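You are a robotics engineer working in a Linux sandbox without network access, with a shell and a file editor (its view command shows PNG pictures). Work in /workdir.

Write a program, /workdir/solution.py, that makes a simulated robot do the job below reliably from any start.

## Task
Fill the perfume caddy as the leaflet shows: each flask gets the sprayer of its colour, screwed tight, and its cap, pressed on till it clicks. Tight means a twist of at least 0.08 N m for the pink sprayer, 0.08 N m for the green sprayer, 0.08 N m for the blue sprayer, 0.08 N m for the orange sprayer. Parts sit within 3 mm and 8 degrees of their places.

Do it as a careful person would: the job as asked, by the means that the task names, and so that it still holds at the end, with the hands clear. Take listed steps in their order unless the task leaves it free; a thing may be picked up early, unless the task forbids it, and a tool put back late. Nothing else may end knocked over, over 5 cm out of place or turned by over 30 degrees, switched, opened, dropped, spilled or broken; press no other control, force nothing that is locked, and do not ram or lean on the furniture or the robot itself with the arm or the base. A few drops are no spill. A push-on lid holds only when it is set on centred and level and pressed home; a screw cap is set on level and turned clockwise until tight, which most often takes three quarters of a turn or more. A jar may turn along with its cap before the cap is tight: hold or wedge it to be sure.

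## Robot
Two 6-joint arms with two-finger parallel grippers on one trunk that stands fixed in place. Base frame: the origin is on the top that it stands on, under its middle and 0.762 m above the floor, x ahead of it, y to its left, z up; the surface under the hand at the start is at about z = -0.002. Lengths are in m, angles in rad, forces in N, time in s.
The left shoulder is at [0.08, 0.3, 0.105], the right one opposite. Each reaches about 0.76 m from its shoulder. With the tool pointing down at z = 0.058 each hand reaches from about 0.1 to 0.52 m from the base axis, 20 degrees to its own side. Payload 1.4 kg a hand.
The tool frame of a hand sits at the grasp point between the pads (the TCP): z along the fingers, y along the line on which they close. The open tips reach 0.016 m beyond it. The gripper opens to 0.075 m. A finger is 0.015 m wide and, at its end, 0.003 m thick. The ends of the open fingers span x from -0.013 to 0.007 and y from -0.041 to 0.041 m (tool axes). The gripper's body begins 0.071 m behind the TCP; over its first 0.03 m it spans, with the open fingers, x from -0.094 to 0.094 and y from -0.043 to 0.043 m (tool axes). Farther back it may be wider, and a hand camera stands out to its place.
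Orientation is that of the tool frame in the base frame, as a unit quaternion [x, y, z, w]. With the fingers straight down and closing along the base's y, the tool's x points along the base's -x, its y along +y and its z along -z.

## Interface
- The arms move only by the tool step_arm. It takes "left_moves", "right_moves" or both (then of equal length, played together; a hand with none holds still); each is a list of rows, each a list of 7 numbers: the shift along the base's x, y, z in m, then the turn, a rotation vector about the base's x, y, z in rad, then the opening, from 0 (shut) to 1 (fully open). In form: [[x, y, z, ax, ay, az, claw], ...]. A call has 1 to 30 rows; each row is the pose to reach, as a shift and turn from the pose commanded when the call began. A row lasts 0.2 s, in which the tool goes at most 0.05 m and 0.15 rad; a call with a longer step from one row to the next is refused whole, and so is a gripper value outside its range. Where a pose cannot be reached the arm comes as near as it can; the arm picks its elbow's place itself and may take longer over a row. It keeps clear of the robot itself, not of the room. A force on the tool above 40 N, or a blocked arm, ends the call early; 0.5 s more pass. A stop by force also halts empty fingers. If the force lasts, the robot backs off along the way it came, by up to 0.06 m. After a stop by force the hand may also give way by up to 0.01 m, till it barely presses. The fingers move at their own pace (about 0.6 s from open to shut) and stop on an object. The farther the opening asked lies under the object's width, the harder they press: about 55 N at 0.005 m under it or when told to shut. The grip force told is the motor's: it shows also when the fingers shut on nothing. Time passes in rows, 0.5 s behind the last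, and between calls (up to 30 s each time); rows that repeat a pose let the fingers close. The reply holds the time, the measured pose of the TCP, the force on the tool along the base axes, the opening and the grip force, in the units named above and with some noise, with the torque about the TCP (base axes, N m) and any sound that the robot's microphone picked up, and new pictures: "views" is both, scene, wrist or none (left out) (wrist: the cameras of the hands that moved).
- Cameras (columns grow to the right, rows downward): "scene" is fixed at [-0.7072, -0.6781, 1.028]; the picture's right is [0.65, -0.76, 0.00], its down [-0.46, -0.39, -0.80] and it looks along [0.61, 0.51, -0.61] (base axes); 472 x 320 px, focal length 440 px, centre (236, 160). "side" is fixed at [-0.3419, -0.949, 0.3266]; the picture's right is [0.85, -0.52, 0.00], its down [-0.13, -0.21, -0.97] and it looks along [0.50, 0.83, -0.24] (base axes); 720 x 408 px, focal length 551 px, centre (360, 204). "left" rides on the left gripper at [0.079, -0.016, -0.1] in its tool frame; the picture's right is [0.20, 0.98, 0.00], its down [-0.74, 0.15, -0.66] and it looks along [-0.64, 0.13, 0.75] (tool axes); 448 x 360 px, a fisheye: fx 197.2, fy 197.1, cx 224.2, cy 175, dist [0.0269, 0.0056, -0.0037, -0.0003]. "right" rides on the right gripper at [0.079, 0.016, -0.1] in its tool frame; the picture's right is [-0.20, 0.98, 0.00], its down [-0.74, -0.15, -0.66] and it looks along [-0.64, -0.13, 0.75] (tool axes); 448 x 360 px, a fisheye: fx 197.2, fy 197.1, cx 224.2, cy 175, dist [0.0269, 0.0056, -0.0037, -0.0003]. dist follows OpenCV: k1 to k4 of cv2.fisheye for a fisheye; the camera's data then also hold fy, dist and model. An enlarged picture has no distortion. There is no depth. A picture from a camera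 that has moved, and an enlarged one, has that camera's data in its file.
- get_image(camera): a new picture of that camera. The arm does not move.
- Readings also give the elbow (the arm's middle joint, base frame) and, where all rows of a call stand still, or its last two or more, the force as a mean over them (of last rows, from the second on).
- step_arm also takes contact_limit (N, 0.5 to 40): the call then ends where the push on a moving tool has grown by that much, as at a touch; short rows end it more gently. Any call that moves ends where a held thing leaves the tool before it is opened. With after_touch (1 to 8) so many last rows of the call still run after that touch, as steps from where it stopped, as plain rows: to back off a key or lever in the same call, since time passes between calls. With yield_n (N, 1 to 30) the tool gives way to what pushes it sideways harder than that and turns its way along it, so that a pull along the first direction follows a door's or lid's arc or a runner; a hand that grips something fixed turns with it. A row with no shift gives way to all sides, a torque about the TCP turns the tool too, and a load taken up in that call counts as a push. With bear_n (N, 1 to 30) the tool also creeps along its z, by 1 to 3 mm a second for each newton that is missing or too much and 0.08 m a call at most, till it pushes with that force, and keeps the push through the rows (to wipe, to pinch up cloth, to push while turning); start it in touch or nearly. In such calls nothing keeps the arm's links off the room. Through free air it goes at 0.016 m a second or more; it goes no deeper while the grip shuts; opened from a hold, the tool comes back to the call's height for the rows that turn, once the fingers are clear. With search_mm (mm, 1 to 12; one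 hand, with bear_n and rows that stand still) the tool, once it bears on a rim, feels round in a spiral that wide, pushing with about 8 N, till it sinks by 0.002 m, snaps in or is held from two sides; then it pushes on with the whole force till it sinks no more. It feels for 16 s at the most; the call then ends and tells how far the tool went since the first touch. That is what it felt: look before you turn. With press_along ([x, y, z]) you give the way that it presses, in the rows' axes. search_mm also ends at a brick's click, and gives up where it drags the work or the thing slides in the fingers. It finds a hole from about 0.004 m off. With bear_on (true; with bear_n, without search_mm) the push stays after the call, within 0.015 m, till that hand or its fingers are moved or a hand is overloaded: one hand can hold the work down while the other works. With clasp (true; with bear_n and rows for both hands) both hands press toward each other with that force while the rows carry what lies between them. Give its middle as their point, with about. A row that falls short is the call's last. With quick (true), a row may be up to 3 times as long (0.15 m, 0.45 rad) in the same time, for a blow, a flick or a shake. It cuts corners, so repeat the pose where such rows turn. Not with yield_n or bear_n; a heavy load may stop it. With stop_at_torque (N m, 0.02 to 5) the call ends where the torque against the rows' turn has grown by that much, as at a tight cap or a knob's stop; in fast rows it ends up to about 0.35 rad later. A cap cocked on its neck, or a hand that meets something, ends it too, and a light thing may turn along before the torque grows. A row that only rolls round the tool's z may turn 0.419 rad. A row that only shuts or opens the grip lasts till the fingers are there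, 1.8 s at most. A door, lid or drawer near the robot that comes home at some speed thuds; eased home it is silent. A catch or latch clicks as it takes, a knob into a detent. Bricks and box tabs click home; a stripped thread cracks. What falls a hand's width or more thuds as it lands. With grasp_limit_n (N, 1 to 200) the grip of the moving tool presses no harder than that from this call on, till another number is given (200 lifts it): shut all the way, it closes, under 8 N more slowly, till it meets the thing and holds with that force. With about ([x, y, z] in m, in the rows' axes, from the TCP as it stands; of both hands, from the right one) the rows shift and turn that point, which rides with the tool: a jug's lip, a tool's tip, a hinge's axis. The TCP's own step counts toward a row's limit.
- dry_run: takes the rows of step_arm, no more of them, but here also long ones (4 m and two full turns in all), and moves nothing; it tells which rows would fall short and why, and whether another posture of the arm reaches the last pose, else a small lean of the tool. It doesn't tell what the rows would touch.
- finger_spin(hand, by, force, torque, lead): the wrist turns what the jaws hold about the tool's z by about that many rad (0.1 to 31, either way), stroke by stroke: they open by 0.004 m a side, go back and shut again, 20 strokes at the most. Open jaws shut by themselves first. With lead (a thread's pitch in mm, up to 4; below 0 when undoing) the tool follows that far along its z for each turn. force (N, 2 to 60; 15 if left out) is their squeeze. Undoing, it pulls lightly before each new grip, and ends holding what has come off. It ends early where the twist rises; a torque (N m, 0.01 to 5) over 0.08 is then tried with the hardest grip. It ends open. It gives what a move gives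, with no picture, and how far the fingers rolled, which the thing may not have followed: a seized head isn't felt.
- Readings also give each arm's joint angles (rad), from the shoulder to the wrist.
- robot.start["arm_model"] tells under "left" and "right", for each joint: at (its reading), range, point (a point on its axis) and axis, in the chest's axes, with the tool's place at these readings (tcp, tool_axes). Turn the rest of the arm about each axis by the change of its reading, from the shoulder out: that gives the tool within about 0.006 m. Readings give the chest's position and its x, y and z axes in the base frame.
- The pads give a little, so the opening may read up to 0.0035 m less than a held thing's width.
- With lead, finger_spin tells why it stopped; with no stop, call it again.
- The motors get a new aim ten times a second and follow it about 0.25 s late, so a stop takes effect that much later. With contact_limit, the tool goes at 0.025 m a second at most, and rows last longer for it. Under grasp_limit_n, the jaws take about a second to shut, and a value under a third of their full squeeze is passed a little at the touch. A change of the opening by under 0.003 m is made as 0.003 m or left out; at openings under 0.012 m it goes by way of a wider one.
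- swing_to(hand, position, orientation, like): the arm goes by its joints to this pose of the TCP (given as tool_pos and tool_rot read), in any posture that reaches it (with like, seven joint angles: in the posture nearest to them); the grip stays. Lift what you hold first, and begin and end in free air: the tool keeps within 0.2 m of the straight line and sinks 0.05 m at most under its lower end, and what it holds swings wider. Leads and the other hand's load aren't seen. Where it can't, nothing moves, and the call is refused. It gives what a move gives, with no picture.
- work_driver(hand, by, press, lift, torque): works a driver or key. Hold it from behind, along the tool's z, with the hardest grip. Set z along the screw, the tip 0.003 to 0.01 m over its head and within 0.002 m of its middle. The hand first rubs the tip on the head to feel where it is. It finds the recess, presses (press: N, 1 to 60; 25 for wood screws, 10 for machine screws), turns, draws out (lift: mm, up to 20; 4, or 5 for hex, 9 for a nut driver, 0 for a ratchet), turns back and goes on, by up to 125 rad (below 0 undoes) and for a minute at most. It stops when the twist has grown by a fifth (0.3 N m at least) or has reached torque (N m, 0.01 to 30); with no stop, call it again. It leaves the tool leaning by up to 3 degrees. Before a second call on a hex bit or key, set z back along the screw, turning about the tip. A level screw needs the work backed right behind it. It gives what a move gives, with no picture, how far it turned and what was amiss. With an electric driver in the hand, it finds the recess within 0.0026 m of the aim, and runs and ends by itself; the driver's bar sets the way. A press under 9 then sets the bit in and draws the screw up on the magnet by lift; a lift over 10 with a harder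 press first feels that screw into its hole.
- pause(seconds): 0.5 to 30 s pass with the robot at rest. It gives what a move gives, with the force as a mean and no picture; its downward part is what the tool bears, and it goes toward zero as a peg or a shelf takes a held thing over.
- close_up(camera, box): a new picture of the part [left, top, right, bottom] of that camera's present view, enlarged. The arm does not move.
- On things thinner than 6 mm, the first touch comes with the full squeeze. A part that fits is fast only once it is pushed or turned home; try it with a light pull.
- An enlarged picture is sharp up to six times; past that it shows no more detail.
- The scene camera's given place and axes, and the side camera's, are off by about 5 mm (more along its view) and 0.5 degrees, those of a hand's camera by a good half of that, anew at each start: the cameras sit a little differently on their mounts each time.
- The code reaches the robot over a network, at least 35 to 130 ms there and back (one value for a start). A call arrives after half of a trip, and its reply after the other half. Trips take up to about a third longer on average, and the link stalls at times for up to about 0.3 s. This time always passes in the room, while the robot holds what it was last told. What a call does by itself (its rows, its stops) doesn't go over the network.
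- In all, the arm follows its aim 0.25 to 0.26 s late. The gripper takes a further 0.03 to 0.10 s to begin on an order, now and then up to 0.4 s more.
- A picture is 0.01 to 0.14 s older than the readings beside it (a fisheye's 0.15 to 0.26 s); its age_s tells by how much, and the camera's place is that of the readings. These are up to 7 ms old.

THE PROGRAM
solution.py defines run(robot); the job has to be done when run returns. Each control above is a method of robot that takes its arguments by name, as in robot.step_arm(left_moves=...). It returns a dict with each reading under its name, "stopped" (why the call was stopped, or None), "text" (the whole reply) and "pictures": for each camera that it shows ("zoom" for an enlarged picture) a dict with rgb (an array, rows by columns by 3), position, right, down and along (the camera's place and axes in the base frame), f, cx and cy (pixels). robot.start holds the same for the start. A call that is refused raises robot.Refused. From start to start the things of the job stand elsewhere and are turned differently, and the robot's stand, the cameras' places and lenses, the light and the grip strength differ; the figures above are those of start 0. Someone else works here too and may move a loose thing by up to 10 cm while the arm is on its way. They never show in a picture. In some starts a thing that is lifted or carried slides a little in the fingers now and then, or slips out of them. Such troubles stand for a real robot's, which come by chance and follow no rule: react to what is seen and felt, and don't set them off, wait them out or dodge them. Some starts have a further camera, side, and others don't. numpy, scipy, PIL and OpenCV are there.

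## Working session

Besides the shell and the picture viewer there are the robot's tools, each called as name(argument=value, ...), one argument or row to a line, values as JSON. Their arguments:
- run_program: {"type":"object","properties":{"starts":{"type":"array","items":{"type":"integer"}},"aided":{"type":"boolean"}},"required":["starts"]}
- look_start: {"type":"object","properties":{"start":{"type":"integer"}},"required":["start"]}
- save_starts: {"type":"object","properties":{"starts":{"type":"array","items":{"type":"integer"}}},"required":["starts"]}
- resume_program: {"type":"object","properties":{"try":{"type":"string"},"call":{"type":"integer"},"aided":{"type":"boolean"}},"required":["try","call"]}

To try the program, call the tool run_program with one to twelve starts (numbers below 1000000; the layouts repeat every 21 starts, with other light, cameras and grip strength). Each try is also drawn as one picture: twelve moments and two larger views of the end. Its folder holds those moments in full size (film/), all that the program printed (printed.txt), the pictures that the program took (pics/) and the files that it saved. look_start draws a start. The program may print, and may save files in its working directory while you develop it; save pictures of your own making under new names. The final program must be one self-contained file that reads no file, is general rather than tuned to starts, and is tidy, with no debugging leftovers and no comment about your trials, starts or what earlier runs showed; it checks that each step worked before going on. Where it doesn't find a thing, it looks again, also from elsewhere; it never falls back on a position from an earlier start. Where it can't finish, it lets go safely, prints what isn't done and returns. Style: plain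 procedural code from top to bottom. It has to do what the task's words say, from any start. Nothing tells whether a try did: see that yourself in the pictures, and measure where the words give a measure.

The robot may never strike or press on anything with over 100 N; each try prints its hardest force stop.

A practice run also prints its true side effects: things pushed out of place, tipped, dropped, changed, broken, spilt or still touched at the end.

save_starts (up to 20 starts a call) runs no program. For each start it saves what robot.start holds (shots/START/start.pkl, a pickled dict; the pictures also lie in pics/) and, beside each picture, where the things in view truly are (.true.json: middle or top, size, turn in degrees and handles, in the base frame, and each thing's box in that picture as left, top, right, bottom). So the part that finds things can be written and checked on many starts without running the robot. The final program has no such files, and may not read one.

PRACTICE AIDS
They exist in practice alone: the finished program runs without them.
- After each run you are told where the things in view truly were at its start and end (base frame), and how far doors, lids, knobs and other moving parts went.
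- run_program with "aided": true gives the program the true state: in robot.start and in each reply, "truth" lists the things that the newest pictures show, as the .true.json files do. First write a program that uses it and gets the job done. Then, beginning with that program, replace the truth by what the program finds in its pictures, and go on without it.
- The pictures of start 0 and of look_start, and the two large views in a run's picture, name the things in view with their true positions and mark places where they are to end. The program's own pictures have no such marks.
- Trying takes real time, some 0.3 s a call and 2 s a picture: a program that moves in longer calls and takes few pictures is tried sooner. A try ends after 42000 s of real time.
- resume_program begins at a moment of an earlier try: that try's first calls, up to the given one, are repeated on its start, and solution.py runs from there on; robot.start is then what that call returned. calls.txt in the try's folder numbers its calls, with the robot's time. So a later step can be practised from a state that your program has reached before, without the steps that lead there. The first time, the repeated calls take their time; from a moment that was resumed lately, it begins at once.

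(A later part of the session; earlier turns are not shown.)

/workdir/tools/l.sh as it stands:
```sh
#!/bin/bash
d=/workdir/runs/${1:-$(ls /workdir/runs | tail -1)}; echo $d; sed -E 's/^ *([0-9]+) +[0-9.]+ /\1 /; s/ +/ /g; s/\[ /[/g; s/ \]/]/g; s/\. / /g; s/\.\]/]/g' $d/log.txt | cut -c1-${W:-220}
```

run_program(
  starts=[0,2,4,5,6,9,12,15],
  aided=true,
)

```text
start 0: the program ran to its end; ended at 1420 s after 1035 calls; force stops 0; side effects: none; picture: runs/016_start0/film.png
truly, at the start (base frame, m): pink scent flask middle [0.311, 0.293, 0.038], turned 40.0 degrees; green scent flask middle [0.28, 0.167, 0.038], turned -23.0 degrees; blue scent flask middle [0.432, -0.437, 0.038], turned -158.0 degrees; orange scent flask middle [0.262, -0.395, 0.038], turned -132.0 degrees; little funnel middle [0.457, -0.231, 0.019], turned 124.0 degrees; dropper middle [0.278, -0.338, 0.03], turned -47.0 degrees; pink sprayer middle [0.262, 0.29, 0.014], turned -156.0 degrees; pink flask cap middle [0.406, 0.298, 0.017], turned 74.0 degrees; green sprayer middle [0.239, 0.214, 0.014], turned -109.0 degrees; green flask cap middle [0.431, 0.239, 0.017], turned -92.0 degrees; blue sprayer middle [0.395, -0.09, 0.014], turned 123.0 degrees; blue flask cap middle [0.318, -0.383, 0.017], turned -69.0 degrees; orange sprayer middle [0.373, -0.046, 0.014], turned -178.0 degrees; orange flask cap middle [0.254, -0.454, 0.017], turned -147.0 degrees; lipstick stand middle [0.55, -0.256, 0.013], turned 91.0 degrees; perfume caddy middle [0.299, -0.155, 0.021], turned -89.0 degrees
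truly, at the end (base frame, m): pink scent flask middle [0.296, -0.038, 0.044], turned -89.0 degrees; green scent flask middle [0.297, -0.097, 0.044], turned -89.0 degrees; blue scent flask middle [0.299, -0.157, 0.044], turned 1.0 degrees; orange scent flask middle [0.301, -0.217, 0.044], turned 2.0 degrees; little funnel middle [0.457, -0.231, 0.019], turned 124.0 degrees; dropper middle [0.278, -0.338, 0.03], turned -47.0 degrees; pink sprayer middle [0.299, -0.157, 0.06], turned -128.0 degrees; pink flask cap middle [0.406, 0.298, 0.017], turned 74.0 degrees; green sprayer middle [0.239, 0.214, 0.014], turned -109.0 degrees; blue sprayer middle [0.395, -0.09, 0.014], turned 123.0 degrees; blue flask cap middle [0.318, -0.383, 0.017], turned -69.0 degrees; orange sprayer middle [0.373, -0.046, 0.014], turned -178.0 degrees; orange flask cap middle [0.254, -0.454, 0.017], turned -147.0 degrees; perfume caddy middle [0.299, -0.155, 0.021], turned -89.0 degrees; purple work board middle [0.317, -0.062, 0.026], turned -89.0 degrees; lipstick stand middle [0.55, -0.256, 0.013], turned 91.0 degrees
truly, parts that move: upper vanity chest drawer slides from 0 (shut) to 150 (open) mm: 0 at the start, 0 to 0 on the way, 0 at the end
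CRASH Refused('row 1 steps farther than a row can; nothing moved')
setbacks 3 unfinished ['pink sprayer', 'green sprayer', 'blue sprayer', 'orange sprayer', 'pink cap', 'green cap', 'blue cap', 'orange cap', 'funnel', 'dropper']

start 2: the program ran to its end; ended at 5935 s after 3804 calls; force stops 0; side effects: none; picture: runs/016_start2/film.png
truly, at the start (base frame, m): pink scent flask middle [0.32, 0.181, 0.037], turned 176.0 degrees; green scent flask middle [0.262, 0.279, 0.037], turned 62.0 degrees; blue scent flask middle [0.361, -0.452, 0.037], turned 10.0 degrees; orange scent flask middle [0.421, -0.445, 0.037], turned 126.0 degrees; little funnel middle [0.406, -0.212, 0.021], turned 33.0 degrees; dropper middle [0.357, -0.31, 0.03], turned 64.0 degrees; pink sprayer middle [0.379, 0.233, 0.014], turned -171.0 degrees; pink flask cap middle [0.254, 0.184, 0.017], turned -107.0 degrees; green sprayer middle [0.335, 0.13, 0.014], turned 65.0 degrees; green flask cap middle [0.269, 0.128, 0.017], turned -143.0 degrees; blue sprayer middle [0.397, -0.12, 0.045], turned -91.0 degrees; blue flask cap middle [0.232, -0.362, 0.017], turned -33.0 degrees; orange sprayer middle [0.398, -0.045, 0.045], turned -91.0 degrees; orange flask cap middle [0.259, -0.418, 0.017], turned -6.0 degrees; nail polish cap middle [0.504, 0.244, 0.042], turned -94.0 degrees; nail polish cap middle [0.515, 0.324, 0.042], turned -85.0 degrees
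truly, at the end (base frame, m): pink scent flask middle [0.298, -0.04, 0.043], turned 90.0 degrees; green scent flask middle [0.298, -0.101, 0.043], turned -3.0 degrees; blue scent flask middle [0.296, -0.161, 0.043], turned 89.0 degrees; orange scent flask middle [0.296, -0.221, 0.043], turned -89.0 degrees; little funnel middle [0.452, -0.148, 0.019], turned 32.0 degrees; dropper middle [0.358, -0.31, 0.03], turned 63.0 degrees; pink sprayer middle [0.296, -0.161, 0.059], turned -21.0 degrees; pink flask cap middle [0.255, 0.184, 0.017], turned -107.0 degrees; green sprayer middle [0.31, 0.054, 0.014], turned -66.0 degrees; green flask cap middle [0.269, 0.128, 0.017], turned -143.0 degrees; blue sprayer middle [0.4, -0.119, 0.045], turned -123.0 degrees; blue flask cap middle [0.232, -0.362, 0.017], turned -33.0 degrees; orange sprayer middle [0.284, 0.283, 0.014], turned 174.0 degrees; orange flask cap middle [0.26, -0.418, 0.017], turned -6.0 degrees; face wash tube cap middle [0.235, -0.518, 0.029], turned 87.0 degrees; checked cloth middle [0.315, 0.475, 0.001], its own corners [[0.212, 0.363, 0.001], [0.418, 0.364, 0.001], [0.414, 0.577, 0.003], [0.206, 0.574, 0.0]], 98% lying open
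truly, parts that move: upper vanity chest drawer slides from 0 (shut) to 150 (open) mm: 0 at the start, 0 to 0 on the way, 0 at the end
setbacks 30 unfinished ['pink sprayer', 'green sprayer', 'blue sprayer', 'orange sprayer', 'pink cap', 'green cap', 'blue cap', 'orange cap', 'funnel', 'dropper']

start 4: the program ran to its end; ended at 231 s after 204 calls; force stops 0; side effects: sc bottle green is still touched; picture: runs/016_start4/film.png
truly, at the start (base frame, m): pink scent flask middle [0.379, 0.317, 0.039], turned 41.0 degrees; green scent flask middle [0.265, 0.126, 0.039], turned 154.0 degrees; blue scent flask middle [0.182, -0.379, 0.039], turned -7.0 degrees; orange scent flask middle [0.278, -0.42, 0.039], turned 116.0 degrees; little funnel middle [0.351, -0.177, 0.023], turned -3.0 degrees; dropper middle [0.311, -0.331, 0.031], turned -12.0 degrees; pink sprayer middle [0.411, 0.24, 0.019], turned 82.0 degrees; pink flask cap middle [0.291, 0.174, 0.019], turned 144.0 degrees; green sprayer middle [0.205, 0.186, 0.015], turned -132.0 degrees; green flask cap middle [0.205, 0.328, 0.019], turned 122.0 degrees; blue sprayer middle [0.347, -0.245, 0.015], turned 94.0 degrees; blue flask cap middle [0.339, -0.393, 0.019], turned 88.0 degrees; orange sprayer middle [0.409, -0.146, 0.015], turned -173.0 degrees; orange flask cap middle [0.414, -0.383, 0.016], turned 83.0 degrees; lipstick stand middle [0.51, -0.271, 0.014], turned 89.0 degrees; nail polish cap middle [0.481, 0.24, 0.044], turned -94.0 degrees
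truly, at the end (base frame, m): pink scent flask middle [0.267, -0.04, 0.045], turned -93.0 degrees; green scent flask middle [0.131, 0.206, 0.582], turned 62.0 degrees; blue scent flask middle [0.182, -0.379, 0.039], turned -7.0 degrees; orange scent flask middle [0.278, -0.42, 0.039], turned 116.0 degrees; little funnel middle [0.351, -0.177, 0.023], turned -3.0 degrees; dropper middle [0.311, -0.331, 0.031], turned -12.0 degrees; pink flask cap middle [0.291, 0.174, 0.019], turned 144.0 degrees; green sprayer middle [0.205, 0.186, 0.015], turned -132.0 degrees; green flask cap middle [0.205, 0.328, 0.019], turned 122.0 degrees; blue sprayer middle [0.347, -0.245, 0.015], turned 94.0 degrees; blue flask cap middle [0.339, -0.393, 0.019], turned 88.0 degrees; orange sprayer middle [0.409, -0.146, 0.015], turned -173.0 degrees; orange flask cap middle [0.414, -0.383, 0.016], turned 83.0 degrees; face wash tube cap middle [0.203, -0.518, 0.031], turned 87.0 degrees; face wash tube middle [0.284, -0.523, 0.015], turned 87.0 degrees; perfume caddy middle [0.264, -0.158, 0.022], turned -91.0 degrees
CRASH Refused('row 1 steps farther than a row can; nothing moved')
setbacks 0 unfinished ['green flask', 'blue flask', 'orange flask', 'pink sprayer', 'green sprayer', 'blue sprayer', 'orange sprayer', 'pink cap', 'green cap', 'blue cap', 'orange cap', 'funnel', 'dropper']

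start 5: the program ran to its end; ended at 839 s after 609 calls; force stops 0; side effects: scent board is still touched; picture: runs/016_start5/film.png
truly, at the start (base frame, m): pink scent flask middle [0.324, 0.29, 0.037], turned 155.0 degrees; green scent flask middle [0.244, 0.188, 0.037], turned -178.0 degrees; blue scent flask middle [0.182, -0.421, 0.037], turned 76.0 degrees; orange scent flask middle [0.26, -0.422, 0.037], turned 95.0 degrees; little funnel middle [0.36, -0.202, 0.021], turned 9.0 degrees; dropper middle [0.381, -0.099, 0.03], turned 175.0 degrees; pink sprayer middle [0.389, 0.291, 0.014], turned 132.0 degrees; pink flask cap middle [0.264, 0.241, 0.017], turned -3.0 degrees; green sprayer middle [0.38, 0.196, 0.014], turned -141.0 degrees; green flask cap middle [0.439, 0.292, 0.017], turned 141.0 degrees; blue sprayer middle [0.413, -0.189, 0.014], turned -103.0 degrees; blue flask cap middle [0.34, -0.467, 0.017], turned -108.0 degrees; orange sprayer middle [0.356, -0.252, 0.014], turned -124.0 degrees; orange flask cap middle [0.41, -0.466, 0.009], turned 88.0 degrees; nail polish cap middle [0.532, 0.284, 0.042], turned -89.0 degrees; nail polish cap middle [0.514, 0.205, 0.042], turned -98.0 degrees
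truly, at the end (base frame, m): pink scent flask middle [0.282, -0.06, 0.043], turned 84.0 degrees; green scent flask middle [0.276, -0.119, 0.043], turned 83.0 degrees; blue scent flask middle [0.272, -0.178, 0.043], turned 175.0 degrees; orange scent flask middle [0.265, -0.238, 0.043], turned 176.0 degrees; little funnel middle [0.36, -0.202, 0.021], turned 9.0 degrees; dropper middle [0.381, -0.099, 0.03], turned 175.0 degrees; pink sprayer middle [0.338, 0.065, 0.014], turned 82.0 degrees; pink flask cap middle [0.264, 0.241, 0.017], turned -3.0 degrees; green sprayer middle [0.38, 0.196, 0.014], turned -141.0 degrees; green flask cap middle [0.439, 0.292, 0.017], turned 141.0 degrees; blue sprayer middle [0.413, -0.189, 0.014], turned -103.0 degrees; blue flask cap middle [0.34, -0.467, 0.017], turned -108.0 degrees; orange sprayer middle [0.356, -0.252, 0.014], turned -124.0 degrees; orange flask cap middle [0.41, -0.466, 0.009], turned 88.0 degrees; purple work board middle [0.299, -0.086, 0.025], turned -95.0 degrees; perfume caddy middle [0.271, -0.177, 0.021], turned -95.0 degrees
truly, parts that move: upper vanity chest drawer slides from 0 (shut) to 150 (open) mm: 0 at the start, 0 to 0 on the way, 0 at the end
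CRASH Refused('row 1 steps farther than a row can; nothing moved')
setbacks 3 unfinished ['pink sprayer', 'green sprayer', 'blue sprayer', 'orange sprayer', 'pink cap', 'green cap', 'blue cap', 'orange cap', 'funnel', 'dropper']

start 6: the program ran to its end; ended at 3754 s after 2974 calls; force stops 0; side effects: lamp tipped; lamp was pushed out of place; picture: runs/016_start6/film.png
truly, at the start (base frame, m): pink scent flask middle [0.377, 0.31, 0.033], turned 24.0 degrees; green scent flask middle [0.32, 0.169, 0.033], turned -123.0 degrees; blue scent flask middle [0.43, -0.375, 0.033], turned -144.0 degrees; orange scent flask middle [0.239, -0.379, 0.033], turned 5.0 degrees; little funnel middle [0.445, -0.308, 0.017], turned 111.0 degrees; dropper middle [0.238, -0.316, 0.025], turned -179.0 degrees; pink sprayer middle [0.317, 0.314, 0.009], turned -81.0 degrees; pink flask cap middle [0.284, 0.24, 0.012], turned 36.0 degrees; green sprayer middle [0.231, 0.165, 0.009], turned 24.0 degrees; green flask cap middle [0.441, 0.307, 0.012], turned 177.0 degrees; blue sprayer middle [0.42, -0.04, 0.042], turned 175.0 degrees; blue flask cap middle [0.288, -0.36, 0.012], turned -171.0 degrees; orange sprayer middle [0.385, -0.066, 0.009], turned -17.0 degrees; orange flask cap middle [0.337, -0.402, 0.012], turned 142.0 degrees; nail polish cap middle [0.513, 0.253, 0.038], turned -93.0 degrees; nail polish bottle middle [0.513, 0.253, 0.016], turned -93.0 degrees
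truly, at the end (base frame, m): pink scent flask middle [0.283, -0.057, 0.039], turned -89.0 degrees; green scent flask middle [0.284, -0.118, 0.039], turned 180.0 degrees; blue scent flask middle [0.283, -0.177, 0.039], turned -90.0 degrees; orange scent flask middle [0.283, -0.237, 0.039], turned 90.0 degrees; little funnel middle [0.29, -0.27, 0.045], turned 117.0 degrees; dropper middle [0.173, -0.333, 0.002], turned 71.0 degrees; pink sprayer middle [0.247, 0.283, 0.009], turned -80.0 degrees; pink flask cap middle [0.264, 0.217, 0.012], turned 34.0 degrees; green sprayer middle [0.283, -0.177, 0.055], turned -57.0 degrees; green flask cap middle [0.502, 0.286, 0.005], turned 68.0 degrees; blue sprayer middle [0.399, -0.061, 0.041], turned -175.0 degrees; blue flask cap middle [0.265, -0.382, 0.012], turned -174.0 degrees; orange sprayer middle [0.371, -0.086, 0.009], turned -3.0 degrees; orange flask cap middle [0.32, -0.424, 0.012], turned 139.0 degrees; checked cloth middle [0.32, 0.48, -0.004], its own corners [[0.219, 0.367, -0.004], [0.425, 0.371, -0.004], [0.417, 0.585, -0.002], [0.209, 0.578, -0.005]], 98% lying open; perfume caddy middle [0.283, -0.175, 0.016], turned -90.0 degrees
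truly, parts that move: upper vanity chest drawer slides from 0 (shut) to 150 (open) mm: 0 at the start, 0 to 0 on the way, 0 at the end
CRASH Refused('row 1 steps farther than a row can; nothing moved')
setbacks 20 unfinished ['pink sprayer', 'green sprayer', 'blue sprayer', 'orange sprayer', 'pink cap', 'green cap', 'blue cap', 'orange cap', 'dropper']

start 9: the program ran to its end; ended at 8906 s after 5991 calls; force stops 0; side effects: none; picture: runs/016_start9/film.png
truly, at the start (base frame, m): pink scent flask middle [0.291, 0.328, 0.038], turned -9.0 degrees; green scent flask middle [0.229, 0.21, 0.038], turned 29.0 degrees; blue scent flask middle [0.34, -0.403, 0.038], turned 63.0 degrees; orange scent flask middle [0.516, -0.416, 0.012], turned 70.0 degrees; little funnel middle [0.411, -0.15, 0.022], turned 93.0 degrees; dropper middle [0.384, -0.294, 0.031], turned -117.0 degrees; pink sprayer middle [0.258, 0.259, 0.015], turned -103.0 degrees; pink flask cap middle [0.363, 0.281, 0.018], turned 75.0 degrees; green sprayer middle [0.232, 0.301, 0.015], turned 121.0 degrees; green flask cap middle [0.305, 0.258, 0.018], turned -147.0 degrees; blue sprayer middle [0.46, -0.331, 0.015], turned -107.0 degrees; blue flask cap middle [0.285, -0.4, 0.018], turned 131.0 degrees; orange sprayer middle [0.412, -0.041, 0.046], turned -89.0 degrees; orange flask cap middle [0.411, -0.393, 0.018], turned -113.0 degrees; nail polish cap middle [0.511, 0.25, 0.043], turned -92.0 degrees; nail polish cap middle [0.521, 0.33, 0.043], turned -83.0 degrees
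truly, at the end (base frame, m): pink scent flask middle [0.309, -0.04, 0.044], turned -89.0 degrees; green scent flask middle [0.309, -0.099, 0.044], turned -1.0 degrees; blue scent flask middle [0.31, -0.159, 0.044], turned -89.0 degrees; orange scent flask middle [0.31, -0.22, 0.044], turned -179.0 degrees; little funnel middle [0.292, -0.276, 0.05], turned -57.0 degrees; dropper middle [0.338, -0.276, 0.038], turned 120.0 degrees; pink sprayer middle [0.258, 0.259, 0.015], turned -103.0 degrees; pink flask cap middle [0.28, -0.185, 0.046], turned -108.0 degrees; green sprayer middle [0.358, -0.155, 0.031], turned 121.0 degrees; green flask cap middle [0.306, 0.258, 0.018], turned -147.0 degrees; blue sprayer middle [0.31, -0.159, 0.06], turned 60.0 degrees; blue flask cap middle [0.31, -0.159, 0.1], turned -160.0 degrees; orange sprayer middle [0.339, 0.219, 0.015], turned 106.0 degrees; orange flask cap middle [0.411, -0.392, 0.018], turned -113.0 degrees; face wash tube cap middle [0.259, -0.517, 0.03], turned 89.0 degrees; checked cloth middle [0.318, 0.477, 0.002], its own corners [[0.217, 0.363, 0.002], [0.423, 0.368, 0.002], [0.415, 0.581, 0.004], [0.207, 0.574, 0.001]], 98% lying open
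truly, parts that move: upper vanity chest drawer slides from 0 (shut) to 150 (open) mm: 0 at the start, 0 to 0 on the way, 0 at the end
setbacks 21 unfinished ['pink sprayer', 'green sprayer', 'orange sprayer', 'pink cap', 'green cap', 'blue cap', 'orange cap']

start 12: the program ran to its end; ended at 547 s after 402 calls; force stops 0; side effects: none; picture: runs/016_start12/film.png
truly, at the start (base frame, m): pink scent flask middle [0.253, 0.171, 0.035], turned -95.0 degrees; green scent flask middle [0.348, 0.102, 0.035], turned -68.0 degrees; blue scent flask middle [0.223, -0.375, 0.035], turned 14.0 degrees; orange scent flask middle [0.284, -0.438, 0.035], turned -113.0 degrees; little funnel middle [0.379, -0.241, 0.019], turned 19.0 degrees; dropper middle [0.404, -0.342, 0.027], turned -34.0 degrees; pink sprayer middle [0.433, 0.09, 0.018], turned 92.0 degrees; pink flask cap middle [0.264, 0.319, 0.015], turned -141.0 degrees; green sprayer middle [0.49, 0.326, 0.005], turned -164.0 degrees; green flask cap middle [0.317, 0.269, 0.015], turned -40.0 degrees; blue sprayer middle [0.334, -0.338, 0.011], turned -170.0 degrees; blue flask cap middle [0.423, -0.396, 0.007], turned -89.0 degrees; orange sprayer middle [0.205, -0.112, 0.011], turned 177.0 degrees; orange flask cap middle [0.189, -0.444, 0.015], turned 72.0 degrees; nail polish cap middle [0.533, 0.29, 0.04], turned -89.0 degrees; nail polish cap middle [0.516, 0.211, 0.04], turned -98.0 degrees
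truly, at the end (base frame, m): pink scent flask middle [0.284, -0.054, 0.041], turned 175.0 degrees; green scent flask middle [0.279, -0.114, 0.041], turned 175.0 degrees; blue scent flask middle [0.274, -0.174, 0.041], turned 85.0 degrees; orange scent flask middle [0.268, -0.234, 0.041], turned -5.0 degrees; little funnel middle [0.379, -0.241, 0.019], turned 19.0 degrees; dropper middle [0.289, -0.294, 0.034], turned 91.0 degrees; pink sprayer middle [0.308, 0.192, 0.011], turned 38.0 degrees; pink flask cap middle [0.264, 0.319, 0.015], turned -141.0 degrees; green sprayer middle [0.49, 0.326, 0.005], turned -164.0 degrees; green flask cap middle [0.317, 0.269, 0.015], turned -40.0 degrees; blue sprayer middle [0.334, -0.338, 0.011], turned -170.0 degrees; blue flask cap middle [0.423, -0.396, 0.007], turned -89.0 degrees; orange sprayer middle [0.205, -0.112, 0.011], turned 177.0 degrees; orange flask cap middle [0.189, -0.444, 0.015], turned 72.0 degrees; face wash tube cap middle [0.19, -0.527, 0.027], turned 83.0 degrees; face wash tube middle [0.27, -0.537, 0.011], turned 83.0 degrees
truly, parts that move: upper vanity chest drawer slides from 0 (shut) to 150 (open) mm: 0 at the start, 0 to 0 on the way, 0 at the end
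setbacks 26 unfinished ['pink sprayer', 'green sprayer', 'blue sprayer', 'orange sprayer', 'pink cap', 'green cap', 'blue cap', 'orange cap', 'funnel']

start 15: the program ran to its end; ended at 20165 s after 12690 calls; force stops 0; side effects: none; picture: runs/016_start15/film.png
truly, at the start (base frame, m): pink scent flask middle [0.227, 0.157, 0.03], turned -34.0 degrees; green scent flask middle [0.295, 0.3, 0.03], turned 153.0 degrees; blue scent flask middle [0.29, -0.371, 0.03], turned -175.0 degrees; orange scent flask middle [0.518, -0.356, 0.004], turned 122.0 degrees; little funnel middle [0.443, -0.208, 0.014], turned -29.0 degrees; dropper middle [0.41, -0.074, 0.023], turned 60.0 degrees; pink sprayer middle [0.354, 0.266, 0.007], turned 8.0 degrees; pink flask cap middle [0.356, 0.314, 0.01], turned 50.0 degrees; green sprayer middle [0.311, 0.152, 0.007], turned -129.0 degrees; green flask cap middle [0.235, 0.292, 0.01], turned -13.0 degrees; blue sprayer middle [0.491, -0.308, 0.001], turned 8.0 degrees; blue flask cap middle [0.403, -0.34, 0.01], turned 1.0 degrees; orange sprayer middle [0.386, -0.12, 0.007], turned -175.0 degrees; orange flask cap middle [0.411, -0.437, 0.01], turned 48.0 degrees; nail polish cap middle [0.494, 0.267, 0.035], turned -90.0 degrees; nail polish cap middle [0.499, 0.348, 0.035], turned -81.0 degrees
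truly, at the end (base frame, m): pink scent flask middle [0.319, -0.027, 0.036], turned -86.0 degrees; green scent flask middle [0.325, -0.086, 0.036], turned 95.0 degrees; blue scent flask middle [0.329, -0.147, 0.036], turned -175.0 degrees; orange scent flask middle [0.334, -0.207, 0.036], turned -175.0 degrees; little funnel middle [0.248, 0.037, 0.014], turned 153.0 degrees; dropper middle [0.247, 0.165, 0.005], turned 134.0 degrees; pink sprayer middle [0.329, -0.147, 0.052], turned 42.0 degrees; pink flask cap middle [0.357, 0.314, 0.01], turned 50.0 degrees; green sprayer middle [0.289, 0.232, 0.007], turned -73.0 degrees; green flask cap middle [0.236, 0.292, 0.01], turned -13.0 degrees; blue sprayer middle [0.3, 0.094, 0.007], turned 81.0 degrees; blue flask cap middle [0.404, -0.34, 0.01], turned 1.0 degrees; orange sprayer middle [0.279, 0.149, 0.007], turned -46.0 degrees; orange flask cap middle [0.412, -0.437, 0.01], turned 48.0 degrees; face wash tube cap middle [0.279, -0.511, 0.022], turned 91.0 degrees; checked cloth middle [0.29, 0.484, -0.006], its own corners [[0.195, 0.366, -0.006], [0.4, 0.381, -0.006], [0.382, 0.594, -0.004], [0.174, 0.576, -0.007]], 98% lying open
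truly, parts that move: upper vanity chest drawer slides from 0 (shut) to 150 (open) mm: 0 at the start, 0 to 0 on the way, 0 at the end; swing mirror turns from -15 (shut) to 18 (open) degrees: 0 at the start, 0 to 0 on the way, 0 at the end
setbacks 30 unfinished ['pink sprayer', 'green sprayer', 'blue sprayer', 'orange sprayer', 'pink cap', 'green cap', 'blue cap', 'orange cap', 'funnel', 'dropper']
```

```bash
cd /workdir && du -sh runs && tools/l.sh 016_start4 | tail -42 | grep -v '^ ' | head -20; echo; tools/l.sh 016_start5 | grep -E '!!|SETBACK|PRINT|DONE|FAIL' | head -30; echo;  tools/l.sh 016_start12 | grep -E '!!|SETBACK|DONE|FAIL' | head -14
```

```text
6.3G	runs
Refused: row 1 steps farther than a row can; nothing moved

204 CHECKPOINT end

179 DONE pink flask
226 DONE green flask
270 DONE blue flask
312 DONE orange flask
324 !! step_arm None the left forearm leant on something, up to 4 N
327 !! step_arm None the left forearm leant on something, up to 14 N
328 !! step_arm None the left forearm leant on something, up to 15 N
328 SETBACK in take : the hand didn't get to the pink sprayer
328 PRINT Trying again: the hand didn't get to the pink sprayer.
329 !! step_arm None the left forearm leant on something, up to 14 N
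330 !! step_arm None the left forearm leant on something, up to 5 N
589 SETBACK in put_down : no clear way for the right arm
589 PRINT Trying again: no clear way for the right arm.
589 SETBACK in put_down : no clear way for the right arm
589 PRINT Trying again: no clear way for the right arm.
598 SETBACK in inspect : no clear way for the right arm
598 PRINT no clear way for the right arm

182 DONE pink flask
228 DONE green flask
275 DONE blue flask
317 DONE orange flask
347 SETBACK in put_down : no clear way for the right arm
347 SETBACK in put_down : no clear way for the right arm
347 SETBACK in put_down : no clear way for the right arm
347 SETBACK in put_down : no clear way for the right arm
347 SETBACK in put_down : no clear way for the right arm
347 FAILED pink sprayer
347 SETBACK in put_down : no clear way for the right arm
347 SETBACK in put_down : no clear way for the right arm
347 SETBACK in put_down : no clear way for the right arm
347 SETBACK in put_down : no clear way for the right arm
```

```bash
cd /workdir && cat runs/016*/log.txt | grep '!!' | cut -c13- | sed -E 's/^ +//; s/-?[0-9]+(\.[0-9]+)?/N/g; s/left|right/S/g' | cut -c1-330 | sort | uniq -c | sort -rn | head -24; cat runs/016*/log.txt | grep 'SETBACK' | sed -E 's/.*SETBACK//; s/-?[0-9]+(\.[0-9]+)?/N/g; s/left|right/S/g; s/pink|green|blue|orange//' | cut -c1-140 | sort | uniq -c | sort -rn | head -20
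```

```text
      9 !! step_arm None the S forearm leant on something, up to N N
      4 !! step_arm None S hand out of reach, approached as far as the arm can: row N (row N: the arm would meet the other arm; short by N m and N rad)
      3 !! step_arm stopped in row N (S hand): the held thing S the tool; the commanded pose is now the measured one stopped in row N (S hand): the held thing S the tool; the commanded pose is now the measured one
      3 !! step_arm None S hand out of reach, approached as far as the arm can: row N (row N: the arm would meet the robot's body; short by N m and N rad)
      3 !! step_arm None S hand out of reach, approached as far as the arm can: row N (row N: the arm can't take that pose from this posture; short by N m and N rad)
      1 !! step_arm stopped in row N (S hand): the torque grew by the amount asked; the commanded pose is now the measured one stopped in row N (S hand): the torque grew by the amount asked; the commanded pose is now the measured one
      1 !! step_arm None heard: thud
     38  in bring : the  sprayer didn't get into its place
     28  in put_down : no clear way for the S arm
     20  in take : the hand didn't get to the  sprayer
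      8  in take : the hand didn't get to the dropper
      7  in take : no clear way for the S arm
      6  in take : the hand didn't get to the funnel
      6  in locate : the  sprayer is nowhere to be seen
      3  in locate : the  cap is nowhere to be seen
      3  in inspect : the S arm stopped on its way: out of reach
      3  in inspect : no clear way for the S arm
      3  in bring : the funnel didn't get into its place
      3  in bring : the  cap didn't get into its place
      2  in take : the  sprayer didn't come up with the hand
      2  in screw : no room to turn the  sprayer
      1  in take : the hand met something on its way to the  sprayer
      1  in take : the funnel is no longer where it was
      1  in take : the dropper is no longer where it was
      1  in take : the S arm stopped on its way: out of reach
      1  in take : the  sprayer is no longer where it was
      1  in set_in : the S arm stopped on its way: stopped in row N (S hand): the held thing S the tool; the commanded pose is now the measured one
```

```bash
cd /workdir && wc -l src/*.py dev/*.py && ls runs | tail -20
```

```text
   110 src/01_base.py
   190 src/02_arm.py
    83 src/03_camera.py
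   188 src/04_shapes.py
    88 src/05_edges.py
   152 src/06_calibration.py
   219 src/07_finding.py
   138 src/08_room.py
   163 src/09_grips.py
   238 src/10_looking.py
   273 src/11_handling.py
    53 dev/ba_off.py
    52 dev/ba_off2.py
    42 dev/cal1.py
    72 dev/cal2.py
    44 dev/cal3.py
    14 dev/cal4.py
    17 dev/cam.py
    28 dev/colstats.py
    24 dev/e5.py
    16 dev/e6.py
    14 dev/e7.py
    31 dev/exp1.py
    28 dev/exp2.py
    23 dev/exp3.py
    27 dev/exp4.py
    12 dev/find1.py
    34 dev/fit3.py
    40 dev/fit_off.py
    37 dev/fit_off2.py
    22 dev/fitparts.py
    26 dev/hard.py
   113 dev/harness.py
    37 dev/kin.py
   103 dev/lib.py
     8 dev/main1.py
    14 dev/plan1.py
     6 dev/pv.py
     7 dev/rigdims.py
    41 dev/survey_collect.py
    47 dev/survey_collect2.py
    17 dev/tomo.py
     3 dev/tr.py
  2894 total
009_start21
009_start22
009_start24
009_start26
010_start0
010_start1
011_start2
011_start6
012_start6
013_start6
014_start6
015_start6
016_start0
016_start12
016_start15
016_start2
016_start4
016_start5
016_start6
016_start9
```

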